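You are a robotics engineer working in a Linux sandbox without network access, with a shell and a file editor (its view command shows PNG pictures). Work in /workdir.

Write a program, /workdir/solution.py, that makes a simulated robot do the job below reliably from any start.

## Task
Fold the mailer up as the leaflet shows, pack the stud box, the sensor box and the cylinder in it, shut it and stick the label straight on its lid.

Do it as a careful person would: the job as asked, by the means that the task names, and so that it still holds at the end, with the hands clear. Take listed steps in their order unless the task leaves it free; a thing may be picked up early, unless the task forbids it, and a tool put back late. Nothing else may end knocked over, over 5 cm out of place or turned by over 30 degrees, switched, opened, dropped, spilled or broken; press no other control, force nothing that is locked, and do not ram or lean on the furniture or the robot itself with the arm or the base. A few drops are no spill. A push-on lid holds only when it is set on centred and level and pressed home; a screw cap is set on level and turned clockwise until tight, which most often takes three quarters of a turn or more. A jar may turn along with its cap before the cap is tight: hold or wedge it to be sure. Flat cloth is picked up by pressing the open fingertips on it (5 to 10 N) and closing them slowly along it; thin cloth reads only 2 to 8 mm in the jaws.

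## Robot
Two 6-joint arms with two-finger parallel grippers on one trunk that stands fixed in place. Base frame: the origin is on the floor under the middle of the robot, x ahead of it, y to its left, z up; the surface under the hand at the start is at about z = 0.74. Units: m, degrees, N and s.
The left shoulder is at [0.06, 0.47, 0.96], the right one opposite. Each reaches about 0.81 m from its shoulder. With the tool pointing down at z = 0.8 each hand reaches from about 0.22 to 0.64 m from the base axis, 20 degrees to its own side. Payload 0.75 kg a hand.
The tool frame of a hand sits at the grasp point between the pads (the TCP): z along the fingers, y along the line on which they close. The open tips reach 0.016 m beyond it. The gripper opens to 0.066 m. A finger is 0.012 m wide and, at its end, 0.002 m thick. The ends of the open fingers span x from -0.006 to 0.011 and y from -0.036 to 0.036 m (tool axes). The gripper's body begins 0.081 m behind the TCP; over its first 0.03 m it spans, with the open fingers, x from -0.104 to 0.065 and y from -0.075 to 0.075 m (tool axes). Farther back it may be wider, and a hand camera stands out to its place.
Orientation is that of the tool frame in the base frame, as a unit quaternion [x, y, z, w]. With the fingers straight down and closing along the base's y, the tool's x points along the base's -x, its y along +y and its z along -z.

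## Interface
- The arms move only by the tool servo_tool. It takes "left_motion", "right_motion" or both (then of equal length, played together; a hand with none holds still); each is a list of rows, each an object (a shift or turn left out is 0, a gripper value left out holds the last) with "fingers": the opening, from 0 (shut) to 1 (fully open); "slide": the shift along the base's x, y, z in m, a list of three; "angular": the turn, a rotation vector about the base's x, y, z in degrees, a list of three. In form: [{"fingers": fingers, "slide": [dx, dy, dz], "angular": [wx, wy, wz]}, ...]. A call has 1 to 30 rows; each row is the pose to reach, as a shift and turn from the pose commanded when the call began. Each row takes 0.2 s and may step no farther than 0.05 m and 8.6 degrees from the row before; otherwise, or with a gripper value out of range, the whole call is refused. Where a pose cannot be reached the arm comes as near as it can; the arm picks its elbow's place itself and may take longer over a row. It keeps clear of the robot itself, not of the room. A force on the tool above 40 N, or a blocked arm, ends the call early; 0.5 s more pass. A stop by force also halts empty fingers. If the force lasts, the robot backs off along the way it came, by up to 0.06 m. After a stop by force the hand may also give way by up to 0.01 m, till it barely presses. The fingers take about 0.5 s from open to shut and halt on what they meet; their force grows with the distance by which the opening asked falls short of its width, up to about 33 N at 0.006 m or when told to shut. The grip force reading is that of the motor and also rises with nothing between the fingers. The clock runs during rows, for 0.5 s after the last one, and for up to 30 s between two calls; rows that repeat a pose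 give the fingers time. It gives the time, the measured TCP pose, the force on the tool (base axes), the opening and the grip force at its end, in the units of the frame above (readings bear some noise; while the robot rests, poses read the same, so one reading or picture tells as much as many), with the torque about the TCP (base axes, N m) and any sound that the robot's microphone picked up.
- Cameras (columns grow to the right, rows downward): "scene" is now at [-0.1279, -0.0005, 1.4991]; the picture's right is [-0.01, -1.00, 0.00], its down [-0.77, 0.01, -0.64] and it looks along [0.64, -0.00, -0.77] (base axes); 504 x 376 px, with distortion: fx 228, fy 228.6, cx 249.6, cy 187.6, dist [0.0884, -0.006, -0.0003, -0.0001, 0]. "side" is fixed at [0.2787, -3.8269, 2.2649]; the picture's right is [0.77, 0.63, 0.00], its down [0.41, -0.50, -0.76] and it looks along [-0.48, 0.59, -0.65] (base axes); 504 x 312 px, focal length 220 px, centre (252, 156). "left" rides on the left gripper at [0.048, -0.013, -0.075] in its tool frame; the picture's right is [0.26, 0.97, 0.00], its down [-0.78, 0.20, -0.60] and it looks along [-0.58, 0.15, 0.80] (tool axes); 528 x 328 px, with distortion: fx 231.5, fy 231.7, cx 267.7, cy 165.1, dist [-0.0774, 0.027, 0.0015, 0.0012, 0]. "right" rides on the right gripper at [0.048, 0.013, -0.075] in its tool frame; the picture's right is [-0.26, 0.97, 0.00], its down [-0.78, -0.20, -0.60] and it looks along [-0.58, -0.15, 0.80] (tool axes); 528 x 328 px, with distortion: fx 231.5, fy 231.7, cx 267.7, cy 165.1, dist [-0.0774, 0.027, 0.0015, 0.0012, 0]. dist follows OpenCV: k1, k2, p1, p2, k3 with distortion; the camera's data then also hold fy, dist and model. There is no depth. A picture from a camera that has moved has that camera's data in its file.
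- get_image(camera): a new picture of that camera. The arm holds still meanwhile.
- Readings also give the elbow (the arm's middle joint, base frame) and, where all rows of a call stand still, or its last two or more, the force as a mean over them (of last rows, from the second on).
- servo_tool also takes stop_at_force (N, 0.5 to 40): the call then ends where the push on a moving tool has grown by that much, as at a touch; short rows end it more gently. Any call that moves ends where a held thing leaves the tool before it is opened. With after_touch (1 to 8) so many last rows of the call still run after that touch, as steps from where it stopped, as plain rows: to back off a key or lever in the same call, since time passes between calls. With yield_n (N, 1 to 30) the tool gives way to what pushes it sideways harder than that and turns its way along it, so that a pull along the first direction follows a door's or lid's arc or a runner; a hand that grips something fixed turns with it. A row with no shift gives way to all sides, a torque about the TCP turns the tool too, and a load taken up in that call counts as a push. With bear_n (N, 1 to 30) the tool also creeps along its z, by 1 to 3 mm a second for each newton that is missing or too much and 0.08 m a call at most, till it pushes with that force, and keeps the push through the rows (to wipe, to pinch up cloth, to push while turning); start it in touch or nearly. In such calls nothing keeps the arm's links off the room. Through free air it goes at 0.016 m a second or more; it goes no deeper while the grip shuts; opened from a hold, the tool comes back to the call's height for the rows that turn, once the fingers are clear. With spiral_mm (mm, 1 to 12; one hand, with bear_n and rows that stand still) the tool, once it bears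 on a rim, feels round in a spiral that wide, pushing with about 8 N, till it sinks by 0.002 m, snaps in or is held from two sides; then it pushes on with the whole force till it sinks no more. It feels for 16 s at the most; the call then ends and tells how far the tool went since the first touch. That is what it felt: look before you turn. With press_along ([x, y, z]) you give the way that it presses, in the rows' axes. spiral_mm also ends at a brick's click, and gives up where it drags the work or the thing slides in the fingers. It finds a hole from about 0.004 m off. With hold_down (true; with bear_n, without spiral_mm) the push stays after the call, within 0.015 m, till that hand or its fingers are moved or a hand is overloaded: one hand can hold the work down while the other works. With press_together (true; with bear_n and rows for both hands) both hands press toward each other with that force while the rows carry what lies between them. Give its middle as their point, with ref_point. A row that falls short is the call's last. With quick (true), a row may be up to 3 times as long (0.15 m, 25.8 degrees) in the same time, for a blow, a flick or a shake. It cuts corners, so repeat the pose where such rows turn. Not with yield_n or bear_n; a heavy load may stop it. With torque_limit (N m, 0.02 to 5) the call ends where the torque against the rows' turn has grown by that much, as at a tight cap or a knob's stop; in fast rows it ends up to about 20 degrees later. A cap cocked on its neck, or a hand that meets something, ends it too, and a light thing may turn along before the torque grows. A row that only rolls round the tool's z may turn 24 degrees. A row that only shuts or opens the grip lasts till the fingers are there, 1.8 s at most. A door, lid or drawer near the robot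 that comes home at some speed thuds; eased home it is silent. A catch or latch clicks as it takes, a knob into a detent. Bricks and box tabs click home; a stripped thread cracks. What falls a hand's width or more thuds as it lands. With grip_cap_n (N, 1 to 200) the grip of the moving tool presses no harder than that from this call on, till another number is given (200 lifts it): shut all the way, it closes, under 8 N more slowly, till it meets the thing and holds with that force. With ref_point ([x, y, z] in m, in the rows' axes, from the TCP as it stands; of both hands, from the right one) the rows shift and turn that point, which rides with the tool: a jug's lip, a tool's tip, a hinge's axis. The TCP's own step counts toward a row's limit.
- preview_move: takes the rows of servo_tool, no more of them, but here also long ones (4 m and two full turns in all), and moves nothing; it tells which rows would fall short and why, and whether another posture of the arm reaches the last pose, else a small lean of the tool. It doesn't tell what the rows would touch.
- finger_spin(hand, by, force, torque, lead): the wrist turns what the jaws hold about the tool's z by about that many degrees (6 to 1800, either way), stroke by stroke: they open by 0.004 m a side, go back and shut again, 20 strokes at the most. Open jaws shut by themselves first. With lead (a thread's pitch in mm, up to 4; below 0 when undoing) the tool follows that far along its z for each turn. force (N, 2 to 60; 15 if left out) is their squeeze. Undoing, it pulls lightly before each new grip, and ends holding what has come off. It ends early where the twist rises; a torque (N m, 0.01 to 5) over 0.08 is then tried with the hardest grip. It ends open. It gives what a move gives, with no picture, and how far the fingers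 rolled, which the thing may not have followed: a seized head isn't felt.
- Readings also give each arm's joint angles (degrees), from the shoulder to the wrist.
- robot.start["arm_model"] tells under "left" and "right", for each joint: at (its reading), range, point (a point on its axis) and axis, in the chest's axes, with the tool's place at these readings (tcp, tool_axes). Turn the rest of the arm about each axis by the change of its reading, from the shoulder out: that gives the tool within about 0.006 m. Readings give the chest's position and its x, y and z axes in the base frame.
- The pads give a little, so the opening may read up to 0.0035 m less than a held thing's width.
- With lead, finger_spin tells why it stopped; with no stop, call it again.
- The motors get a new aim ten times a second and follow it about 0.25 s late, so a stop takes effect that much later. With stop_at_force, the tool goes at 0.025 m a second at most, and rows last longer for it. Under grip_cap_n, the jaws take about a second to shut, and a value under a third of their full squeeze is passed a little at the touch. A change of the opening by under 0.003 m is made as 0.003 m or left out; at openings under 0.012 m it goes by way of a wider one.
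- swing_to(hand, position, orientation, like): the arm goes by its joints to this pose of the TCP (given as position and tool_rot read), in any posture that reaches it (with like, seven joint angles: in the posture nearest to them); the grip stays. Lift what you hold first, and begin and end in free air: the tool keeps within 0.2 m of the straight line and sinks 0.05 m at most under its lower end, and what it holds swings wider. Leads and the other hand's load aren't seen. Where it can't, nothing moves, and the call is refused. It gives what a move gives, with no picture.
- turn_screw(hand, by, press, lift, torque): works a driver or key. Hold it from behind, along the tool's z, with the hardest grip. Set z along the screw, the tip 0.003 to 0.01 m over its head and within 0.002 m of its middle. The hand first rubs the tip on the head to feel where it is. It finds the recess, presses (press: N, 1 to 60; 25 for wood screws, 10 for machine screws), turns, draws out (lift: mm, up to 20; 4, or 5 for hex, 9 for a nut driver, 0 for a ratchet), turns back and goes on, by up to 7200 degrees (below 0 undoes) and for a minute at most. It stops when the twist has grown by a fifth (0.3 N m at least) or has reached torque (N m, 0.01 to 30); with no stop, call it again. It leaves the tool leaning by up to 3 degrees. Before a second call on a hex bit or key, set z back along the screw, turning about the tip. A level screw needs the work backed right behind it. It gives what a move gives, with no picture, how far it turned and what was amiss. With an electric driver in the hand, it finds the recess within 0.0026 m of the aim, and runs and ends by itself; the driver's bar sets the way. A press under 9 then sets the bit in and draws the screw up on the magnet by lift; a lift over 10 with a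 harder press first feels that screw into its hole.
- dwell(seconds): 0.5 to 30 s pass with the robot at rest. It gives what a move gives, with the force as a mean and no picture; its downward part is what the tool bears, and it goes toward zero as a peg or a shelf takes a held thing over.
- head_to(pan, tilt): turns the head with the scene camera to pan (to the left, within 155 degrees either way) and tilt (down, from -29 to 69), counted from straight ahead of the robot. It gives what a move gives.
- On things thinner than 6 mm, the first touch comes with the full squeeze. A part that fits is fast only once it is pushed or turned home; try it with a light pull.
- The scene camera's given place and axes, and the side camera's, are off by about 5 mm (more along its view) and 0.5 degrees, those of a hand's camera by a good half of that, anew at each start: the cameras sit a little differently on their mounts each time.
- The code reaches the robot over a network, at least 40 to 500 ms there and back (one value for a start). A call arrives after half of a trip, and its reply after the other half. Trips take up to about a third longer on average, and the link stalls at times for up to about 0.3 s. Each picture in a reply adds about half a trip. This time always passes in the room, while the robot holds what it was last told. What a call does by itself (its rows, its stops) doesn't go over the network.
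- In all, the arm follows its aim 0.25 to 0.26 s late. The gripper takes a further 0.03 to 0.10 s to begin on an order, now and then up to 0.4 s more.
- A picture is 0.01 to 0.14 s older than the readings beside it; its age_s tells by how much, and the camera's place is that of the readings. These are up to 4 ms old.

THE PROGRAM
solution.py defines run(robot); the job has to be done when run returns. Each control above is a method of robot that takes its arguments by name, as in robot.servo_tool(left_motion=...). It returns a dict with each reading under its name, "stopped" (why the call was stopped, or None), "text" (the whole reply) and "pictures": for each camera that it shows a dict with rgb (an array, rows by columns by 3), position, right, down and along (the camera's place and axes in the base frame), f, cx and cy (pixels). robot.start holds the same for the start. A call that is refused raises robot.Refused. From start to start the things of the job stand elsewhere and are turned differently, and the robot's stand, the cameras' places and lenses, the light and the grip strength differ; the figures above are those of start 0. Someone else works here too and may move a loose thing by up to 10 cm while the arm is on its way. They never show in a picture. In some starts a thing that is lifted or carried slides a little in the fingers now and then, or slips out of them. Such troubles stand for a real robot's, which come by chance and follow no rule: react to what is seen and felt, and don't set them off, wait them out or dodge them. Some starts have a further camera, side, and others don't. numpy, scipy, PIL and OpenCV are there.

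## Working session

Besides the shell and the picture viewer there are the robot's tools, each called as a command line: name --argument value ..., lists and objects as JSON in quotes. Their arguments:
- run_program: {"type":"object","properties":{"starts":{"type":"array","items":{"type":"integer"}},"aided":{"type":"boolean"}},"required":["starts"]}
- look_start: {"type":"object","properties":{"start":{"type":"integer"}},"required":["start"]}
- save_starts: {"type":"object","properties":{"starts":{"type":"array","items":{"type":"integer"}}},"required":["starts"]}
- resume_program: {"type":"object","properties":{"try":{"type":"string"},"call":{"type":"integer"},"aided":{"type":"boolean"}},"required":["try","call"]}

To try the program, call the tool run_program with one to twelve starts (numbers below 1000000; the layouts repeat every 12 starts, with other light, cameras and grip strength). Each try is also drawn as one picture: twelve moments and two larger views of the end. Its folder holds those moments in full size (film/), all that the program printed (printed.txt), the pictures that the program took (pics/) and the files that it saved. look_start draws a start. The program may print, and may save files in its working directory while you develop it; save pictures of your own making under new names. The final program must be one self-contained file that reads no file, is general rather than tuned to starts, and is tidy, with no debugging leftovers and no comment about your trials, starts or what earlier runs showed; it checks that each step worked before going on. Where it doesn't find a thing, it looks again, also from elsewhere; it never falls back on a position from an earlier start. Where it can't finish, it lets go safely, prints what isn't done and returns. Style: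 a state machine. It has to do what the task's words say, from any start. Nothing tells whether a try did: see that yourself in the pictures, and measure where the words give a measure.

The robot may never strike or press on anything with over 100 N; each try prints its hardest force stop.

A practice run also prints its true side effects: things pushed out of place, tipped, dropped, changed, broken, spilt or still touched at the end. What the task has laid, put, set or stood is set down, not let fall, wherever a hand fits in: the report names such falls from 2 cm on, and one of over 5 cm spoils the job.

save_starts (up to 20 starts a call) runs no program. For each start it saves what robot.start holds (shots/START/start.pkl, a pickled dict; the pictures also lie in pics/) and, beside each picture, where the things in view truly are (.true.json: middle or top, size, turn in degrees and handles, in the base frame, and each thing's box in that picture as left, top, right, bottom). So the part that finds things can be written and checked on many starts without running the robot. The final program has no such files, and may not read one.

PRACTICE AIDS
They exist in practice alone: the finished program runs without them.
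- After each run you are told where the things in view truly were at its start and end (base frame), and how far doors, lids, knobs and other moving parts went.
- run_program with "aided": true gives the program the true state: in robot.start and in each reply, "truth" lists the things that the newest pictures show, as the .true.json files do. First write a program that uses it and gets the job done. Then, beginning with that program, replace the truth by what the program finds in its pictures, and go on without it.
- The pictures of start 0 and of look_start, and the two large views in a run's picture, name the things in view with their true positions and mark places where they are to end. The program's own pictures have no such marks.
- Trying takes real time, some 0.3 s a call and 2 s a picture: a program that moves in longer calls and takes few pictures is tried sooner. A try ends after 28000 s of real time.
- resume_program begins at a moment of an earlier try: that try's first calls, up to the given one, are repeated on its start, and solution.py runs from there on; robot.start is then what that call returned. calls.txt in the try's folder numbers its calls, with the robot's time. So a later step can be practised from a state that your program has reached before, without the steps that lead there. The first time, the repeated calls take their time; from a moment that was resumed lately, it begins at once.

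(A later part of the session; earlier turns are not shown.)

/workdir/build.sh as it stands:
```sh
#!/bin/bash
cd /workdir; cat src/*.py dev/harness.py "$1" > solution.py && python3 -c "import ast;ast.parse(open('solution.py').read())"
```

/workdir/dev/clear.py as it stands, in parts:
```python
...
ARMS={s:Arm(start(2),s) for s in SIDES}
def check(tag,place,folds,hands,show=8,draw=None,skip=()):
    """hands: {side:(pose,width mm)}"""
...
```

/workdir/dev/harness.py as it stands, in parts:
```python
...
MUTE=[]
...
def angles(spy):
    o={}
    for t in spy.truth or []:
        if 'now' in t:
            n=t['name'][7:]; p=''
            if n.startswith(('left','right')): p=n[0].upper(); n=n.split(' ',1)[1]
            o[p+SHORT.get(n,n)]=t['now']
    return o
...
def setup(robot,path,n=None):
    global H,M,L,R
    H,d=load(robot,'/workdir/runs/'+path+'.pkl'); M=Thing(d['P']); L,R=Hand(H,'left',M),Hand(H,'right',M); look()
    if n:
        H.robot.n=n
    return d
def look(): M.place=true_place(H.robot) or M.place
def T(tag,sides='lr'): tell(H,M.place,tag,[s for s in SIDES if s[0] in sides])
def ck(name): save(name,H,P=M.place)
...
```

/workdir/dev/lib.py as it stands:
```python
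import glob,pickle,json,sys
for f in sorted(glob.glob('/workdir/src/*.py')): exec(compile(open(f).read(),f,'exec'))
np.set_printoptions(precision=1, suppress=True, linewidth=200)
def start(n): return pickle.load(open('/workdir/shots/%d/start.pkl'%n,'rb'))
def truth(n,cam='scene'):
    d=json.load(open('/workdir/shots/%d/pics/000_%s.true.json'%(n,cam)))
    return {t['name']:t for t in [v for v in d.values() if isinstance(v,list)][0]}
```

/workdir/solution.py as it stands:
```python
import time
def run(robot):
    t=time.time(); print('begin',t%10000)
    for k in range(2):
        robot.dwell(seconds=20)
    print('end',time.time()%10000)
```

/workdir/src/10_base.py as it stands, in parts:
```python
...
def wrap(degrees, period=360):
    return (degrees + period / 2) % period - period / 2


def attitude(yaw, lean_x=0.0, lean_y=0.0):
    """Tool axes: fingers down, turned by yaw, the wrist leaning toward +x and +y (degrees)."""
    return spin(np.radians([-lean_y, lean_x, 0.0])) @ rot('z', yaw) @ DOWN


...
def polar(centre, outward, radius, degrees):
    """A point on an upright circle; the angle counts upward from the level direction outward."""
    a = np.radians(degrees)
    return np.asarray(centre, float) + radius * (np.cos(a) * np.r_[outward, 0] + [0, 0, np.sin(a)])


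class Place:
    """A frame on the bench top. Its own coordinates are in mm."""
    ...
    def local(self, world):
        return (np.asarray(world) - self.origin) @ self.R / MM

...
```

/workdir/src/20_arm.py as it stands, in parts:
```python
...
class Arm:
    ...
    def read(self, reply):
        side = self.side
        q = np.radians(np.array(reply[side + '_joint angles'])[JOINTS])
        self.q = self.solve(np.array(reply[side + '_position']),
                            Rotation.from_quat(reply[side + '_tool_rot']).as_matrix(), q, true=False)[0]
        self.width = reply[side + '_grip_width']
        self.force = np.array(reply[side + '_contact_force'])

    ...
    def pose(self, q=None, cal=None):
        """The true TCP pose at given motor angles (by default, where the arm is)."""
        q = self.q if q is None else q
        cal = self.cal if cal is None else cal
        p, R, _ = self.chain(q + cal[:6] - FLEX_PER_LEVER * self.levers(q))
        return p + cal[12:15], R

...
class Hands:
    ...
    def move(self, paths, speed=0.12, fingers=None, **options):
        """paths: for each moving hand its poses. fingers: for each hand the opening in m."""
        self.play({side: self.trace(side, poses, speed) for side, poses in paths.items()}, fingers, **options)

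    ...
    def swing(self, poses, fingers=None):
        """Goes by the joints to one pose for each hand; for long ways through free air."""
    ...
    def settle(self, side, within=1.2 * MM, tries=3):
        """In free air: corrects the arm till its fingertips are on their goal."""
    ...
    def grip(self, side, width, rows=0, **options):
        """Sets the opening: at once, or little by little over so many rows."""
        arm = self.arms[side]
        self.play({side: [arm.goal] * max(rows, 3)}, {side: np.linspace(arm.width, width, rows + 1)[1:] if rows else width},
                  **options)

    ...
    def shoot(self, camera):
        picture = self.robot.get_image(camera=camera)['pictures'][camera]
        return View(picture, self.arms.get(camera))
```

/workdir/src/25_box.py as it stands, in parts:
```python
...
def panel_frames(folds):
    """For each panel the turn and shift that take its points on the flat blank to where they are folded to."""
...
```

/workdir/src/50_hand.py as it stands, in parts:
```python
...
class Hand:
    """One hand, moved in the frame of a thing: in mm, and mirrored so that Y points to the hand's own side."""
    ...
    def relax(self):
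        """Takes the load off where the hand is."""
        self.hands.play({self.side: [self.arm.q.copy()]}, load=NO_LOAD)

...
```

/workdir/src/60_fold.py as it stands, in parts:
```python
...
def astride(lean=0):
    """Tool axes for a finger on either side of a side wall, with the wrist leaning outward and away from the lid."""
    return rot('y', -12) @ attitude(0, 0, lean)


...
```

run_program --starts '[0,1,3,4]' --aided true

```text
start 0: the program ran to its end; ended at 42 s after 2 calls; force stops 0; side effects: none; picture: runs/059_start0/film.png
truly, at the start (base frame, m): mailer middle [0.329, 0.059, 0.741], turned -108.0 degrees; stud box middle [0.405, 0.331, 0.749], turned 165.0 degrees; mailer inside top [0.333, 0.058, 0.743], turned -108.0 degrees; sensor box middle [0.588, 0.24, 0.748], turned -63.0 degrees; cylinder middle [0.439, 0.439, 0.748], turned 104.0 degrees; label middle [0.444, -0.253, 0.815], turned -125.0 degrees; mailer back wall middle [0.413, 0.032, 0.741], turned to -0.0 degrees (shut 90.0, open 0.0); mailer right back ear middle [0.374, -0.082, 0.741], turned to 0.0 degrees (shut 90.0, open 0.0); mailer right outer wall middle [0.289, -0.064, 0.741], turned to -0.0 degrees (shut 90.0, open 0.0); mailer left inner wall middle [0.391, 0.249, 0.741], turned to 0.0 degrees (shut 90.0, open 0.0); mailer left wall top middle [0.38, 0.216, 0.741], turned to 0.0 degrees (shut 90.0, open 0.0); mailer right wall top middle [0.278, -0.098, 0.741], turned to 0.0 degrees (shut 90.0, open 0.0); mailer left outer wall middle [0.369, 0.183, 0.741], turned to -0.0 degrees (shut 90.0, open 0.0); mailer lid middle [0.495, 0.005, 0.741], turned to -0.0 degrees (shut 90.0, open 0.0); mailer front wall middle [0.246, 0.086, 0.741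], turned to 0.0 degrees (shut 90.0, open 0.0); mailer left front ear middle [0.284, 0.2, 0.741], turned to -0.0 degrees (shut 90.0, open 0.0)
truly, at the end (base frame, m): mailer middle [0.329, 0.059, 0.741], turned -108.0 degrees; stud box middle [0.405, 0.331, 0.749], turned 165.0 degrees; mailer inside top [0.333, 0.058, 0.743], turned -108.0 degrees; sensor box middle [0.588, 0.24, 0.748], turned -63.0 degrees; cylinder middle [0.439, 0.439, 0.748], turned 104.0 degrees; label middle [0.444, -0.253, 0.815], turned -125.0 degrees; mailer back wall middle [0.413, 0.032, 0.741], turned to -0.0 degrees (shut 90.0, open 0.0); mailer right back ear middle [0.374, -0.082, 0.741], turned to 0.0 degrees (shut 90.0, open 0.0); mailer right outer wall middle [0.289, -0.064, 0.741], turned to -0.0 degrees (shut 90.0, open 0.0); mailer left inner wall middle [0.391, 0.249, 0.741], turned to 0.0 degrees (shut 90.0, open 0.0); mailer left wall top middle [0.38, 0.216, 0.741], turned to 0.0 degrees (shut 90.0, open 0.0); mailer right wall top middle [0.278, -0.098, 0.741], turned to 0.0 degrees (shut 90.0, open 0.0); mailer left outer wall middle [0.369, 0.183, 0.741], turned to -0.0 degrees (shut 90.0, open 0.0); mailer lid middle [0.495, 0.005, 0.741], turned to -0.0 degrees (shut 90.0, open 0.0); mailer front wall middle [0.246, 0.086, 0.741], turned to 0.0 degrees (shut 90.0, open 0.0); mailer right lid wing middle [0.461, -0.1, 0.741], turned to 0.0 degrees (shut 90.0, open 0.0)
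truly, parts that move: mailer back wall turns from 90 (shut) to 0 (open) degrees: -0 at the start, -0 to -0 on the way, -0 at the end; mailer right back ear turns from 90 (shut) to 0 (open) degrees: 0 at the start, 0 to 0 on the way, 0 at the end; mailer right outer wall turns from 90 (shut) to 0 (open) degrees: -0 at the start, -0 to -0 on the way, -0 at the end; mailer left inner wall turns from 90 (shut) to 0 (open) degrees: 0 at the start, 0 to 0 on the way, 0 at the end; mailer left wall top turns from 90 (shut) to 0 (open) degrees: 0 at the start, 0 to 0 on the way, 0 at the end; mailer right wall top turns from 90 (shut) to 0 (open) degrees: 0 at the start, 0 to 0 on the way, 0 at the end; mailer left outer wall turns from 90 (shut) to 0 (open) degrees: -0 at the start, -0 to -0 on the way, -0 at the end; mailer lid turns from 90 (shut) to 0 (open) degrees: -0 at the start, -0 to -0 on the way, -0 at the end
begin 4240.765489816666
end 4258.926468133926

start 1: the program ran to its end; ended at 41 s after 2 calls; force stops 0; side effects: none; picture: runs/059_start1/film.png
truly, at the start (base frame, m): mailer middle [0.325, 0.04, 0.741], turned -77.0 degrees; stud box middle [0.446, 0.344, 0.749], turned 151.0 degrees; mailer inside top [0.329, 0.041, 0.743], turned -77.0 degrees; sensor box middle [0.436, 0.257, 0.748], turned -176.0 degrees; cylinder middle [0.215, 0.376, 0.748], turned -56.0 degrees; label middle [0.409, -0.29, 0.815], turned -105.0 degrees; mailer left inner wall middle [0.279, 0.233, 0.741], turned to 0.0 degrees (shut 90.0, open 0.0); mailer right outer wall middle [0.355, -0.087, 0.741], turned to -0.0 degrees (shut 90.0, open 0.0); mailer left wall top middle [0.287, 0.2, 0.741], turned to 0.0 degrees (shut 90.0, open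 0.0); mailer left back ear middle [0.382, 0.176, 0.741], turned to 0.0 degrees (shut 90.0, open 0.0); mailer right wall top middle [0.363, -0.121, 0.741], turned to 0.0 degrees (shut 90.0, open 0.0); mailer right back ear middle [0.437, -0.057, 0.741], turned to 0.0 degrees (shut 90.0, open 0.0); mailer right inner wall middle [0.37, -0.154, 0.741], turned to 0.0 degrees (shut 90.0, open 0.0); mailer left outer wall middle [0.295, 0.166, 0.741], turned to -0.0 degrees (shut 90.0, open 0.0); mailer right front ear middle [0.268, -0.097, 0.741], turned to -0.0 degrees (shut 90.0, open 0.0); mailer left lid wing middle [0.47, 0.187, 0.741], turned to 0.0 degrees (shut 90.0, open 0.0)
truly, at the end (base frame, m): mailer middle [0.325, 0.04, 0.741], turned -77.0 degrees; stud box middle [0.446, 0.344, 0.749], turned 151.0 degrees; mailer inside top [0.329, 0.041, 0.743], turned -77.0 degrees; sensor box middle [0.436, 0.257, 0.748], turned -176.0 degrees; cylinder middle [0.215, 0.376, 0.748], turned -56.0 degrees; label middle [0.409, -0.29, 0.815], turned -105.0 degrees; mailer left inner wall middle [0.279, 0.233, 0.741], turned to 0.0 degrees (shut 90.0, open 0.0); mailer right outer wall middle [0.355, -0.087, 0.741], turned to -0.0 degrees (shut 90.0, open 0.0); mailer left wall top middle [0.287, 0.2, 0.741], turned to 0.0 degrees (shut 90.0, open 0.0); mailer left back ear middle [0.382, 0.176, 0.741], turned to 0.0 degrees (shut 90.0, open 0.0); mailer right wall top middle [0.363, -0.121, 0.741], turned to 0.0 degrees (shut 90.0, open 0.0); mailer right back ear middle [0.437, -0.057, 0.741], turned to 0.0 degrees (shut 90.0, open 0.0); mailer right inner wall middle [0.37, -0.154, 0.741], turned to 0.0 degrees (shut 90.0, open 0.0); mailer left outer wall middle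 [0.295, 0.166, 0.741], turned to -0.0 degrees (shut 90.0, open 0.0); mailer right front ear middle [0.268, -0.097, 0.741], turned to -0.0 degrees (shut 90.0, open 0.0); mailer left lid wing middle [0.47, 0.187, 0.741], turned to 0.0 degrees (shut 90.0, open 0.0)
truly, parts that move: mailer left inner wall turns from 90 (shut) to 0 (open) degrees: 0 at the start, 0 to 0 on the way, 0 at the end; mailer right outer wall turns from 90 (shut) to 0 (open) degrees: -0 at the start, -0 to -0 on the way, -0 at the end; mailer left wall top turns from 90 (shut) to 0 (open) degrees: 0 at the start, 0 to 0 on the way, 0 at the end; mailer left back ear turns from 90 (shut) to 0 (open) degrees: 0 at the start, 0 to 0 on the way, 0 at the end; mailer right wall top turns from 90 (shut) to 0 (open) degrees: 0 at the start, 0 to 0 on the way, 0 at the end; mailer right back ear turns from 90 (shut) to 0 (open) degrees: 0 at the start, 0 to 0 on the way, 0 at the end; mailer right inner wall turns from 90 (shut) to 0 (open) degrees: 0 at the start, 0 to 0 on the way, 0 at the end; mailer left outer wall turns from 90 (shut) to 0 (open) degrees: -0 at the start, -0 to -0 on the way, -0 at the end
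begin 4240.859550237656
end 4258.272076845169

start 3: the program ran to its end; ended at 41 s after 2 calls; force stops 0; side effects: none; picture: runs/059_start3/film.png
truly, at the start (base frame, m): mailer middle [0.295, 0.027, 0.741], turned -82.0 degrees; stud box middle [0.332, 0.475, 0.749], turned 17.0 degrees; mailer inside top [0.299, 0.028, 0.743], turned -82.0 degrees; sensor box middle [0.39, 0.316, 0.748], turned 6.0 degrees; cylinder middle [0.604, 0.239, 0.748], turned -170.0 degrees; label middle [0.482, -0.27, 0.815], turned -108.0 degrees; mailer front wall middle [0.208, 0.014, 0.741], turned to 0.0 degrees (shut 90.0, open 0.0); mailer right outer wall middle [0.314, -0.101, 0.741], turned to -0.0 degrees (shut 90.0, open 0.0); mailer back wall middle [0.382, 0.04, 0.741], turned to -0.0 degrees (shut 90.0, open 0.0); mailer right front ear middle [0.227, -0.104, 0.741], turned to -0.0 degrees (shut 90.0, open 0.0); mailer right back ear middle [0.398, -0.079, 0.741], turned to 0.0 degrees (shut 90.0, open 0.0); mailer right wall top middle [0.319, -0.136, 0.741], turned to 0.0 degrees (shut 90.0, open 0.0); mailer left outer wall middle [0.276, 0.156, 0.741], turned to -0.0 degrees (shut 90.0, open 0.0); mailer right inner wall middle [0.324, -0.17, 0.741], turned to 0.0 degrees (shut 90.0, open 0.0); mailer left back ear middle [0.363, 0.159, 0.741], turned to 0.0 degrees (shut 90.0, open 0.0); mailer lid middle [0.467, 0.053, 0.741], turned to -0.0 degrees (shut 90.0, open 0.0)
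truly, at the end (base frame, m): mailer middle [0.295, 0.027, 0.741], turned -82.0 degrees; stud box middle [0.332, 0.475, 0.749], turned 17.0 degrees; mailer inside top [0.299, 0.028, 0.743], turned -82.0 degrees; sensor box middle [0.39, 0.316, 0.748], turned 6.0 degrees; cylinder middle [0.604, 0.239, 0.748], turned -170.0 degrees; label middle [0.482, -0.27, 0.815], turned -108.0 degrees; mailer front wall middle [0.208, 0.014, 0.741], turned to 0.0 degrees (shut 90.0, open 0.0); mailer right outer wall middle [0.314, -0.101, 0.741], turned to -0.0 degrees (shut 90.0, open 0.0); mailer back wall middle [0.382, 0.04, 0.741], turned to -0.0 degrees (shut 90.0, open 0.0); mailer right front ear middle [0.227, -0.104, 0.741], turned to -0.0 degrees (shut 90.0, open 0.0); mailer right back ear middle [0.398, -0.079, 0.741], turned to 0.0 degrees (shut 90.0, open 0.0); mailer right wall top middle [0.319, -0.136, 0.741], turned to 0.0 degrees (shut 90.0, open 0.0); mailer left outer wall middle [0.276, 0.156, 0.741], turned to -0.0 degrees (shut 90.0, open 0.0); mailer right inner wall middle [0.324, -0.17, 0.741], turned to 0.0 degrees (shut 90.0, open 0.0); mailer left back ear middle [0.363, 0.159, 0.741], turned to 0.0 degrees (shut 90.0, open 0.0); mailer lid middle [0.467, 0.053, 0.741], turned to -0.0 degrees (shut 90.0, open 0.0)
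truly, parts that move: mailer front wall turns from 90 (shut) to 0 (open) degrees: 0 at the start, 0 to 0 on the way, 0 at the end; mailer right outer wall turns from 90 (shut) to 0 (open) degrees: -0 at the start, -0 to -0 on the way, -0 at the end; mailer back wall turns from 90 (shut) to 0 (open) degrees: -0 at the start, -0 to -0 on the way, -0 at the end; mailer right front ear turns from 90 (shut) to 0 (open) degrees: -0 at the start, -0 to -0 on the way, -0 at the end; mailer right back ear turns from 90 (shut) to 0 (open) degrees: 0 at the start, 0 to 0 on the way, 0 at the end; mailer right wall top turns from 90 (shut) to 0 (open) degrees: 0 at the start, 0 to 0 on the way, 0 at the end; mailer left outer wall turns from 90 (shut) to 0 (open) degrees: -0 at the start, -0 to -0 on the way, -0 at the end; mailer right inner wall turns from 90 (shut) to 0 (open) degrees: 0 at the start, 0 to 0 on the way, 0 at the end
begin 4240.730555057526
end 4258.431854963303

start 4: the program ran to its end; ended at 41 s after 2 calls; force stops 0; side effects: none; picture: runs/059_start4/film.png
truly, at the start (base frame, m): mailer middle [0.293, 0.146, 0.741], turned -59.0 degrees; stud box middle [0.257, 0.369, 0.749], turned -54.0 degrees; mailer inside top [0.296, 0.148, 0.743], turned -59.0 degrees; sensor box middle [0.321, 0.484, 0.748], turned 52.0 degrees; cylinder middle [0.541, 0.376, 0.748], turned -81.0 degrees; label middle [0.262, -0.262, 0.815], turned -103.0 degrees; mailer right front ear middle [0.28, -0.001, 0.741], turned to -0.0 degrees (shut 90.0, open 0.0); mailer right outer wall middle [0.359, 0.034, 0.741], turned to -0.0 degrees (shut 90.0, open 0.0); mailer right wall top middle [0.377, 0.004, 0.741], turned to 0.0 degrees (shut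 90.0, open 0.0); mailer front wall middle [0.217, 0.101, 0.741], turned to 0.0 degrees (shut 90.0, open 0.0); mailer right inner wall middle [0.395, -0.025, 0.741], turned to 0.0 degrees (shut 90.0, open 0.0); mailer right back ear middle [0.428, 0.087, 0.741], turned to 0.0 degrees (shut 90.0, open 0.0); mailer back wall middle [0.368, 0.191, 0.741], turned to -0.0 degrees (shut 90.0, open 0.0); mailer left outer wall middle [0.226, 0.258, 0.741], turned to -0.0 degrees (shut 90.0, open 0.0); mailer right lid wing middle [0.499, 0.141, 0.741], turned to 0.0 degrees (shut 90.0, open 0.0); mailer left lid wing middle [0.386, 0.33, 0.741], turned to 0.0 degrees (shut 90.0, open 0.0)
truly, at the end (base frame, m): mailer middle [0.293, 0.146, 0.741], turned -59.0 degrees; stud box middle [0.257, 0.369, 0.749], turned -54.0 degrees; mailer inside top [0.296, 0.148, 0.743], turned -59.0 degrees; sensor box middle [0.321, 0.484, 0.748], turned 52.0 degrees; cylinder middle [0.541, 0.376, 0.748], turned -81.0 degrees; label middle [0.262, -0.262, 0.815], turned -103.0 degrees; mailer right front ear middle [0.28, -0.001, 0.741], turned to -0.0 degrees (shut 90.0, open 0.0); mailer right outer wall middle [0.359, 0.034, 0.741], turned to -0.0 degrees (shut 90.0, open 0.0); mailer right wall top middle [0.377, 0.004, 0.741], turned to 0.0 degrees (shut 90.0, open 0.0); mailer front wall middle [0.217, 0.101, 0.741], turned to 0.0 degrees (shut 90.0, open 0.0); mailer right inner wall middle [0.395, -0.025, 0.741], turned to 0.0 degrees (shut 90.0, open 0.0); mailer right back ear middle [0.428, 0.087, 0.741], turned to 0.0 degrees (shut 90.0, open 0.0); mailer back wall middle [0.368, 0.191, 0.741], turned to -0.0 degrees (shut 90.0, open 0.0); mailer left outer wall middle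 [0.226, 0.258, 0.741], turned to -0.0 degrees (shut 90.0, open 0.0); mailer right lid wing middle [0.499, 0.141, 0.741], turned to 0.0 degrees (shut 90.0, open 0.0); mailer left lid wing middle [0.386, 0.33, 0.741], turned to 0.0 degrees (shut 90.0, open 0.0)
truly, parts that move: mailer right front ear turns from 90 (shut) to 0 (open) degrees: -0 at the start, -0 to -0 on the way, -0 at the end; mailer right outer wall turns from 90 (shut) to 0 (open) degrees: -0 at the start, -0 to -0 on the way, -0 at the end; mailer right wall top turns from 90 (shut) to 0 (open) degrees: 0 at the start, 0 to 0 on the way, 0 at the end; mailer front wall turns from 90 (shut) to 0 (open) degrees: 0 at the start, 0 to 0 on the way, 0 at the end; mailer right inner wall turns from 90 (shut) to 0 (open) degrees: 0 at the start, 0 to 0 on the way, 0 at the end; mailer right back ear turns from 90 (shut) to 0 (open) degrees: 0 at the start, 0 to 0 on the way, 0 at the end; mailer back wall turns from 90 (shut) to 0 (open) degrees: -0 at the start, -0 to -0 on the way, -0 at the end; mailer left outer wall turns from 90 (shut) to 0 (open) degrees: -0 at the start, -0 to -0 on the way, -0 at the end
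begin 4238.646396160126
end 4255.783764362335
```

```bash
cd /workdir
cat > src/70_shut.py <<'EOF'


# ---------------------------------------------------------------- shutting the lid

def on_lid(lid, point, axes):
    """A point and tool axes that are given on the flat blank, as they are with the lid at an angle."""
    R, t = panel_frames({'back': 90, 'lid': lid})['lid']
    return R @ point + t, R @ axes


def beside(lean, tilt):
    """Tool axes on the flat blank: the wrist leans outward, then swings toward the flap."""
    return rot('x', -lean) @ attitude(0, tilt)


WING_CREASE = np.array([185, 87, CARD / 2])
FLAP_CREASE = np.array([229.5, 55, CARD / 2])


def flap_pose(lid, flap, out=0):
    axes = rot('y', -flap) @ beside(90, 15)
    return on_lid(lid, polar(FLAP_CREASE, [1, 0], 36, flap) - out * axes[:, 2], axes)
EOF
cat > dev/c6.py <<'EOF'
exec(open('/workdir/dev/clear.py').read())
class Thing: pass
M=Thing(); M.place=Place(.36,.07,0)
Hs={s:Hand(ARMS,s,M) for s in SIDES}
box={'back':90,'front':90}
for s in SIDES: box.update({s+' '+k:90 for k in('outer','top','inner','front ear','back ear')})
D=[]
lid=-45
for f in (0,50,100,150):
    check('flap%d'%f,M.place,{**box,'lid':lid,'flap':f},{'left':(Hs['left'].pose(*flap_pose(lid,f)),3 if f else 50)},skip=['l:flap'],draw=D if f in(0,150) else None)
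for w in (25,60,100):
    check('wing%d'%w,M.place,{**box,'lid':lid,'flap':80,'left wing':w,'right wing':w},{s:(Hs[s].pose(*on_lid(lid,polar(WING_CREASE,OUTWARD,18,w),beside(90-w,10))),3) for s in SIDES},skip=['l:left wing','r:right wing'],draw=D if w==100 else None)
for y,n,w,o in((130,10,50,56),(85,10,93,56),(55,12,135,56),(55,3,175,6)):
    check('sq%d'%y,M.place,{**box,'lid':lid,'flap':80,'left wing':w,'right wing':w},{s:(Hs[s].pose(*on_lid(lid,[180,y,n],beside(88,20))),o) for s in SIDES},skip=['l:left wing','r:right wing'],draw=D if y==55 and n>5 else None)
cv2.imwrite('/tmp/c.png',np.vstack(D))
EOF
python3 dev/c6.py
```

```text
flap0 | L q=[15, 50, 73, 83, 81, -75]
flap50 | L q=[18, 35, 96, 91, 66, -133]
flap100 | L q=[21, 32, 113, 114, 64, 156]
flap150 | L q=[22, 44, 113, 125, 80, 94], f-tip/lid 7, f-/lid 3, f-/Lwing -2, rail/Lwing 6, cam/Lwing 3
wing25 | L q=[16, 30, 114, 96, 55, -95], R q=[34, 37, 99, 105, 42, -87], HANDS 181 f+tip-f+tip
wing60 | L q=[34, 16, 119, 74, 8, -52], R q=[49, 30, 96, -12, 12, 45], HANDS 128 rail-rail
wing100 | L q=[52, 28, 95, -44, 53, 83], R q=[61, 51, 52, -37, 73, 76], HANDS -12 rail-rail
sq130 | L q=[9, 43, 96, 76, 81, -91], R q=[25, 49, 83, 86, 71, -82], HANDS 239 f+tip-f+tip
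sq85 | L q=[14, 45, 93, 80, 78, -89], R q=[30, 52, 76, 87, 68, -78], HANDS 154 f+tip-f+tip
sq55 | L q=[18, 45, 91, 82, 76, -87], R q=[33, 55, 71, 88, 65, -75], HANDS 98 f+tip-f+tip
sq55 | L q=[18, 47, 89, 82, 76, -87], f+tip/lid -1, f+/lid -1, f-tip/lid 3, f-/lid 3, R q=[32, 56, 69, 87, 66, -74], f+tip/lid 3, f+/lid 3, f-tip/lid -1, f-/lid -1, HANDS 100 f+tip-f+tip
```

View /tmp/c.png

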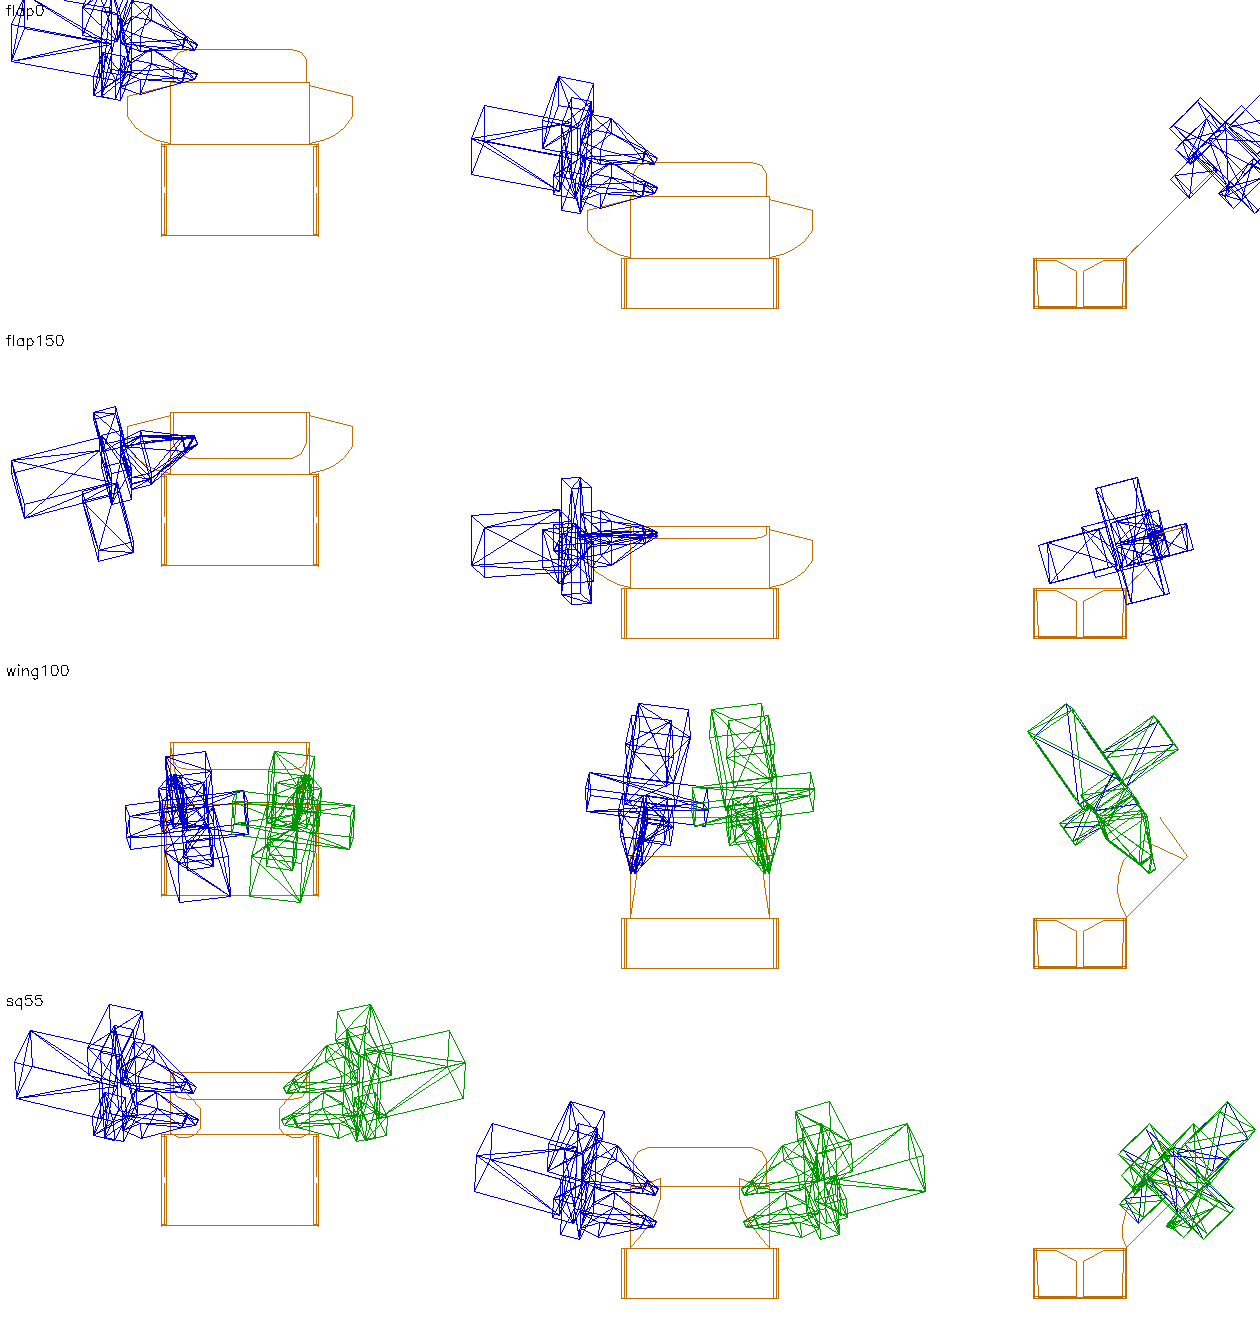

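```bash
cd /workdir && cat > src/70_shut.py <<'EOF'


# ---------------------------------------------------------------- shutting the lid

def on_lid(lid, point, axes):
    """A point and tool axes that are given on the flat blank, as they are with the lid at an angle."""
    R, t = panel_frames({'back': 90, 'lid': lid})['lid']
    return R @ point + t, R @ axes


def beside(lean, tilt, yaw=0):
    """Tool axes on the flat blank: the wrist leans outward, then swings toward the flap."""
    return rot('x', -lean) @ attitude(yaw, tilt)


WING_CREASE = np.array([185, 87, CARD / 2])
FLAP_CREASE = np.array([229.5, 55, CARD / 2])


def flap_pose(lid, flap, out=0):
    axes = rot('y', -flap) @ beside(90, 12 - flap / 12, 180)
    return on_lid(lid, polar(FLAP_CREASE, [1, 0], 40, flap) - out * axes[:, 2], axes)
EOF
cat >> dev/harness.py <<'EOF'
def both(*steps,opening=None,speed=100,**kw):
    H.move({h.side:[h.pose(*s) for s in steps] for h in (L,R)},speed*MM,None if opening is None else {s:opening*MM for s in SIDES},**kw)
def item(name):
    for t in H.robot.truth or []:
        if t['name']==name: return t
EOF
cat > dev/e22.py <<'EOF'
def run(robot):
    setup(robot,'058_start2/ck_box2'); MUTE.extend('B F Li Lo Lt Lfe Lbe Rbe Rfe Ri Ro Rt'.split())
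    R.go(([0,200,130],astride(20)),opening=66)
    M.place=Place(.36,.07,0); L.go(([0,95,37],attitude(0)),speed=60); L.relax(); L.grip(30); L.go(([0,95,120],attitude(0))); T('moved'); H.shoot('scene'); look()
    for name,(x,y,yaw),w,Y,lean in (('stud box',(.233,.347,-79),50,-4,0),('sensor box',(.373,.316,-90),40,52,-13),('cylinder',(.52,.319,50),32,-56,13)):
        I=Hand(H,'left',Thing(Place(x,y,wrap(yaw+30,180)-30))); A=attitude(0,0,0)
        I.swing([0,0,90],A,66); I.go(([0,0,35],A)); I.settle(); I.go(([0,0,6],A),speed=50); I.grip(0,cap=15); T('grip '+name,'l'); print(H.reply['left_finger_force'])
        I.go(([0,0,95],A)); A=attitude(0,0,lean)
        L.go(([0,Y,95],A)); L.go(([4,Y,30],A)); L.settle(); L.go(([4,Y,9+w/2*np.sin(np.radians(abs(lean)))],A),speed=40); T('down','l')
        L.grip(w+7); L.go(([4,Y-.2*lean*0+85*np.tan(np.radians(lean)),95],A)); T('off','l'); H.shoot('left'); t=item(name); print(t and (M.place.local(t['centre']),t['yaw'],t['tilt']))
    L.go(([0,220,130],attitude(0))); H.shoot('scene'); look(); T('packed'); ck('packed')
    lid=angles(H.robot).get('lid',-50)
    L.swing(*flap_pose(lid,0,90),60); L.go(flap_pose(lid,0)); T('at flap','l'); L.grip(0); T('pinch','l')
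    for fs in ((25,50),(75,100),(120,138)):
        L.go(*[flap_pose(lid,f) for f in fs]); T('flap %d'%fs[-1],'l')
    L.go(*[flap_pose(lid,f) for f in (110,75)]); L.grip(30); L.go(flap_pose(lid,75,90)); T('free','l'); H.shoot('scene'); T('free','l'); ck('flap')
EOF
./build.sh dev/e22.py
```

```text
(no output)
```

resume_program --try "058_start2" --call 273 --aided true

```text
start 2: the program crashed; ended at 580 s after 9 calls; force stops 0; side effects: none; picture: runs/060_start2/film.png
truly, at the start (base frame, m): mailer middle [0.291, 0.009, 0.741], turned -95.0 degrees; stud box middle [0.233, 0.347, 0.749], turned -79.0 degrees; mailer inside top [0.295, 0.008, 0.743], turned -95.0 degrees; sensor box middle [0.373, 0.317, 0.748], turned -90.0 degrees; cylinder middle [0.52, 0.319, 0.748], turned 50.0 degrees; label middle [0.449, -0.286, 0.815], turned -99.0 degrees; mailer back wall middle [0.379, 0.0, 0.741], turned to -0.0 degrees (shut 90.0, open 0.0); mailer right outer wall middle [0.279, -0.121, 0.741], turned to -0.0 degrees (shut 90.0, open 0.0); mailer front wall middle [0.204, 0.017, 0.741], turned to 0.0 degrees (shut 90.0, open 0.0); mailer right back ear middle [0.366, -0.119, 0.741], turned to 0.0 degrees (shut 90.0, open 0.0); mailer right wall top middle [0.276, -0.155, 0.741], turned to 0.0 degrees (shut 90.0, open 0.0); mailer right inner wall middle [0.272, -0.189, 0.741], turned to 0.0 degrees (shut 90.0, open 0.0); mailer left outer wall middle [0.303, 0.138, 0.741], turned to -0.0 degrees (shut 90.0, open 0.0); mailer lid middle [0.465, -0.008, 0.741], turned to -0.0 degrees (shut 90.0, open 0.0); mailer left back ear middle [0.389, 0.12, 0.741], turned to 0.0 degrees (shut 90.0, open 0.0); mailer left front ear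 middle [0.216, 0.136, 0.741], turned to -0.0 degrees (shut 90.0, open 0.0)
truly, at the end (base frame, m): mailer middle [0.364, 0.066, 0.741], turned -89.0 degrees; stud box middle [0.233, 0.347, 0.749], turned -79.0 degrees; mailer inside top [0.368, 0.066, 0.743], turned -89.0 degrees; sensor box middle [0.373, 0.316, 0.748], turned -90.0 degrees; cylinder middle [0.52, 0.319, 0.748], turned 50.0 degrees; label middle [0.449, -0.286, 0.815], turned -99.0 degrees; mailer right wall top middle [0.366, -0.029, 0.805], turned to 86.1 degrees (shut 90.0, open 0.0); mailer right lid wing middle [0.471, -0.042, 0.833], turned to -12.9 degrees (shut 90.0, open 0.0); mailer right outer wall middle [0.366, -0.033, 0.773], turned to 89.6 degrees (shut 90.0, open 0.0); mailer right inner wall middle [0.366, -0.026, 0.774], turned to 93.2 degrees (shut 90.0, open 0.0); mailer lid middle [0.465, 0.068, 0.837], turned to -52.8 degrees (shut 90.0, open 0.0); mailer front wall middle [0.308, 0.065, 0.773], turned to 90.2 degrees (shut 90.0, open 0.0); mailer back wall middle [0.421, 0.067, 0.773], turned to 89.5 degrees (shut 90.0, open 0.0); mailer left outer wall middle [0.362, 0.164, 0.773], turned to 89.6 degrees (shut 90.0, open 0.0); mailer left wall top middle [0.362, 0.161, 0.805], turned to 83.6 degrees (shut 90.0, open 0.0); mailer left inner wall middle [0.362, 0.157, 0.774], turned to 95.7 degrees (shut 90.0, open 0.0)
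truly, parts that move: mailer back wall turns from 90 (shut) to 0 (open) degrees: -0 at the start, -0 to 89.7 on the way, 89.5 at the end; mailer right outer wall turns from 90 (shut) to 0 (open) degrees: -0 at the start, -0 to 90.4 on the way, 89.6 at the end; mailer front wall turns from 90 (shut) to 0 (open) degrees: 0 at the start, 0 to 90.4 on the way, 90.2 at the end; mailer right back ear turns from 90 (shut) to 0 (open) degrees: 0 at the start, 0 to 0 on the way, 0 at the end; mailer right wall top turns from 90 (shut) to 0 (open) degrees: 0 at the start, 0 to 86.2 on the way, 86.1 at the end; mailer right inner wall turns from 90 (shut) to 0 (open) degrees: 0 at the start, 0 to 103.9 on the way, 93.2 at the end; mailer left outer wall turns from 90 (shut) to 0 (open) degrees: -0 at the start, -0 to 89.7 on the way, 89.6 at the end; mailer lid turns from 90 (shut) to 0 (open) degrees: -0 at the start, -54.3 to -0 on the way, -52.8 at the end
278 moved m(4,-4,1,a1,t0) Rw=-13 lid=-53 | l(4,91,129)e(4,-4,9)f(-0,1,-3)w30 r(4,-169,129)e(1,-1,-1)f(3,3,-0)w66
   [282] left hand out of reach, approached as far as the arm can: row 1 (row 1: the arm would meet the robot's body; short by 0.009 m and 2.0 degrees)
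Traceback (most recent call last):
  File "solution.py", line 941, in run
    I.swing([0,0,90],A,66); I.go(([0,0,35],A)); I.settle(); I.go(([0,0,6],A),speed=50); I.grip(0,cap=15); T('grip '+name,'l'); print(H.reply['left_finger_force'])
                                                ~~~~~~~~^^
  File "solution.py", line 726, in settle
    self.hands.settle(self.side)
    ~~~~~~~~~~~~~~~~~^^^^^^^^^^^
  File "solution.py", line 333, in settle
    self.play({side: [goal]})
    ~~~~~~~~~^^^^^^^^^^^^^^^^
  File "solution.py", line 275, in play
    aims = aims[self.send(aims, **options):]
                ~~~~~~~~~^^^^^^^^^^^^^^^^^
  File "solution.py", line 308, in send
    raise Trouble('a move was cut short (%s)' % stopped)
<run_path>.Trouble: a move was cut short (out of reach)
```

```bash
cd /workdir && sed -i 's/A=attitude(0,0,0)$/A=I.thing.place.R.T@attitude(I.thing.place.angle,10*(x<.26))/; s/I.go((\[0,0,6\],A)/I.go(([0,0,6+3*(x<.26)],A)/' dev/e22.py && grep -n "attitude(I" dev/e22.py && ./build.sh dev/e22.py
```

```text
6:        I=Hand(H,'left',Thing(Place(x,y,wrap(yaw+30,180)-30))); A=I.thing.place.R.T@attitude(I.thing.place.angle,10*(x<.26))
```

resume_program --try "058_start2" --call 273 --aided true

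```text
start 2: the program crashed; ended at 665 s after 48 calls; force stops 0; side effects: none; picture: runs/061_start2/film.png
truly, at the start (base frame, m): mailer middle [0.291, 0.009, 0.741], turned -95.0 degrees; stud box middle [0.233, 0.347, 0.749], turned -79.0 degrees; mailer inside top [0.295, 0.008, 0.743], turned -95.0 degrees; sensor box middle [0.373, 0.317, 0.748], turned -90.0 degrees; cylinder middle [0.52, 0.319, 0.748], turned 50.0 degrees; label middle [0.449, -0.286, 0.815], turned -99.0 degrees; mailer back wall middle [0.379, 0.0, 0.741], turned to -0.0 degrees (shut 90.0, open 0.0); mailer right outer wall middle [0.279, -0.121, 0.741], turned to -0.0 degrees (shut 90.0, open 0.0); mailer front wall middle [0.204, 0.017, 0.741], turned to 0.0 degrees (shut 90.0, open 0.0); mailer right back ear middle [0.366, -0.119, 0.741], turned to 0.0 degrees (shut 90.0, open 0.0); mailer right wall top middle [0.276, -0.155, 0.741], turned to 0.0 degrees (shut 90.0, open 0.0); mailer right inner wall middle [0.272, -0.189, 0.741], turned to 0.0 degrees (shut 90.0, open 0.0); mailer left outer wall middle [0.303, 0.138, 0.741], turned to -0.0 degrees (shut 90.0, open 0.0); mailer lid middle [0.465, -0.008, 0.741], turned to -0.0 degrees (shut 90.0, open 0.0); mailer left back ear middle [0.389, 0.12, 0.741], turned to 0.0 degrees (shut 90.0, open 0.0); mailer left front ear middle [0.216, 0.136, 0.741], turned to -0.0 degrees (shut 90.0, open 0.0)
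truly, at the end (base frame, m): mailer middle [0.412, 0.103, 0.741], turned -96.0 degrees; stud box middle [0.419, 0.097, 0.752], turned -5.0 degrees; mailer inside top [0.416, 0.103, 0.743], turned -96.0 degrees; sensor box middle [0.423, 0.16, 0.751], turned -5.0 degrees; cylinder middle [0.365, 0.023, 0.814], turned 0.0 degrees; label middle [0.449, -0.286, 0.815], turned -99.0 degrees; mailer right inner wall middle [0.402, 0.012, 0.774], turned to 94.1 degrees (shut 90.0, open 0.0); mailer right outer wall middle [0.401, 0.005, 0.773], turned to 89.6 degrees (shut 90.0, open 0.0); mailer right wall top middle [0.402, 0.008, 0.805], turned to 85.2 degrees (shut 90.0, open 0.0); mailer front wall middle [0.355, 0.109, 0.773], turned to 89.1 degrees (shut 90.0, open 0.0); mailer back wall middle [0.468, 0.097, 0.773], turned to 89.8 degrees (shut 90.0, open 0.0); mailer right lid wing middle [0.503, -0.017, 0.834], turned to -12.8 degrees (shut 90.0, open 0.0); mailer lid middle [0.511, 0.093, 0.838], turned to -52.1 degrees (shut 90.0, open 0.0); mailer left inner wall middle [0.421, 0.194, 0.774], turned to 95.6 degrees (shut 90.0, open 0.0); mailer left front ear middle [0.39, 0.201, 0.772], turned to 89.5 degrees (shut 90.0, open 0.0); mailer left wall top middle [0.422, 0.198, 0.805], turned to 83.7 degrees (shut 90.0, open 0.0)
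truly, parts that move: mailer back wall turns from 90 (shut) to 0 (open) degrees: -0 at the start, -0 to 89.8 on the way, 89.8 at the end; mailer right outer wall turns from 90 (shut) to 0 (open) degrees: -0 at the start, -0 to 90.4 on the way, 89.6 at the end; mailer front wall turns from 90 (shut) to 0 (open) degrees: 0 at the start, 0 to 90.3 on the way, 89.1 at the end; mailer right back ear turns from 90 (shut) to 0 (open) degrees: 0 at the start, 0 to 0 on the way, 0 at the end; mailer right wall top turns from 90 (shut) to 0 (open) degrees: 0 at the start, 0 to 86.2 on the way, 85.2 at the end; mailer right inner wall turns from 90 (shut) to 0 (open) degrees: 0 at the start, 0 to 94.1 on the way, 94.1 at the end; mailer left outer wall turns from 90 (shut) to 0 (open) degrees: -0 at the start, -0 to 89.7 on the way, 89.6 at the end; mailer lid turns from 90 (shut) to 0 (open) degrees: -0 at the start, -85.8 to -0 on the way, -52.1 at the end
278 moved m(2,-5,1,a0,t0) Rw=-13 lid=-53 | l(4,91,130)e(4,-4,10)f(-0,1,-4)w30 r(4,-169,129)e(1,-1,-1)f(2,2,-1)w66
284 grip stud box m(0,0,1,a0,t0) Rw=-13 lid=-53 | l(-131,282,9)e(-2,0,-0)f(1,0,6)w51
12.3
289 down m(0,0,1,a0,t0) lid=-53 | l(6,-4,15)e(2,0,6)f(-0,2,7)w50
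291 off m(0,0,1,a0,t0) lid=-53 | l(6,-4,97)e(2,0,2)f(-1,0,-4)w57
(array([ 8., -1., 12.]), 0.0, 0)
299 grip sensor box m(0,0,1,a0,t0) Rw=-13 | l(8,253,4)e(-3,2,-2)f(-1,1,3)w39
13.4
304 down m(1,0,1,a0,t0) Rw=-13 lid=-53 | l(4,51,15)e(0,-1,2)f(2,-1,2)w39
306 off m(1,0,1,a0,t0) lid=-53 | l(4,30,95)e(-0,-3,-0)f(-1,1,-4)w47
(array([ 9., 54., 11.]), -1.0, 0)
312 grip cylinder m(51,56,1,a9,t0) Lw=-4 lid=-63 | l(157,255,5)e(-1,1,-1)f(0,1,5)w32
12.3
   [315] stopped in row 4 (left hand): the held thing left the tool; the commanded pose is now the measured one
320 down m(51,37,1,a-5,t0) Rw=-13 lid=-52 | l(6,-58,21)e(2,-2,8)f(-1,3,18)w23
   [321] left hand out of reach, approached as far as the arm can: row 1 (row 1: the arm can't take that pose from this posture; short by 0.0 m and 3.0 degrees)
Traceback (most recent call last):
  File "solution.py", line 944, in run
    L.grip(w+7); L.go(([4,Y-.2*lean*0+85*np.tan(np.radians(lean)),95],A)); T('off','l'); H.shoot('left'); t=item(name); print(t and (M.place.local(t['centre']),t['yaw'],t['tilt']))
    ~~~~~~^^^^^
  File "solution.py", line 723, in grip
    self.hands.grip(self.side, opening * MM, rows, grip_cap_n=cap)
    ~~~~~~~~~~~~~~~^^^^^^^^^^^^^^^^^^^^^^^^^^^^^^^^^^^^^^^^^^^^^^^
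  File "solution.py", line 352, in grip
    self.play({side: [arm.goal] * max(rows, 3)}, {side: np.linspace(arm.width, width, rows + 1)[1:] if rows else width},
    ~~~~~~~~~^^^^^^^^^^^^^^^^^^^^^^^^^^^^^^^^^^^^^^^^^^^^^^^^^^^^^^^^^^^^^^^^^^^^^^^^^^^^^^^^^^^^^^^^^^^^^^^^^^^^^^^^^^^
  File "solution.py", line 275, in play
    aims = aims[self.send(aims, **options):]
                ~~~~~~~~~^^^^^^^^^^^^^^^^^
  File "solution.py", line 308, in send
    raise Trouble('a move was cut short (%s)' % stopped)
<run_path>.Trouble: a move was cut short (out of reach)
```

```bash
cd /workdir && python3 - <<'EOF'
s=open('dev/e22.py').read()
s=s.replace("I.swing([0,0,90],A,66)","L.go(([-10,100,110],attitude(0)),([-10,250,110],attitude(0))); I.swing([0,0,90],A,66)")
s=s.replace("L.go(([0,Y,95],A)); L.go(([4,Y,30],A))","L.go(([-20,250,95],attitude(0)),([-10,Y,95],A),([4,Y,80],A),([4,Y,30],A))")
open('dev/e22.py','w').write(s)
EOF
./build.sh dev/e22.py
```

```text
(no output)
```

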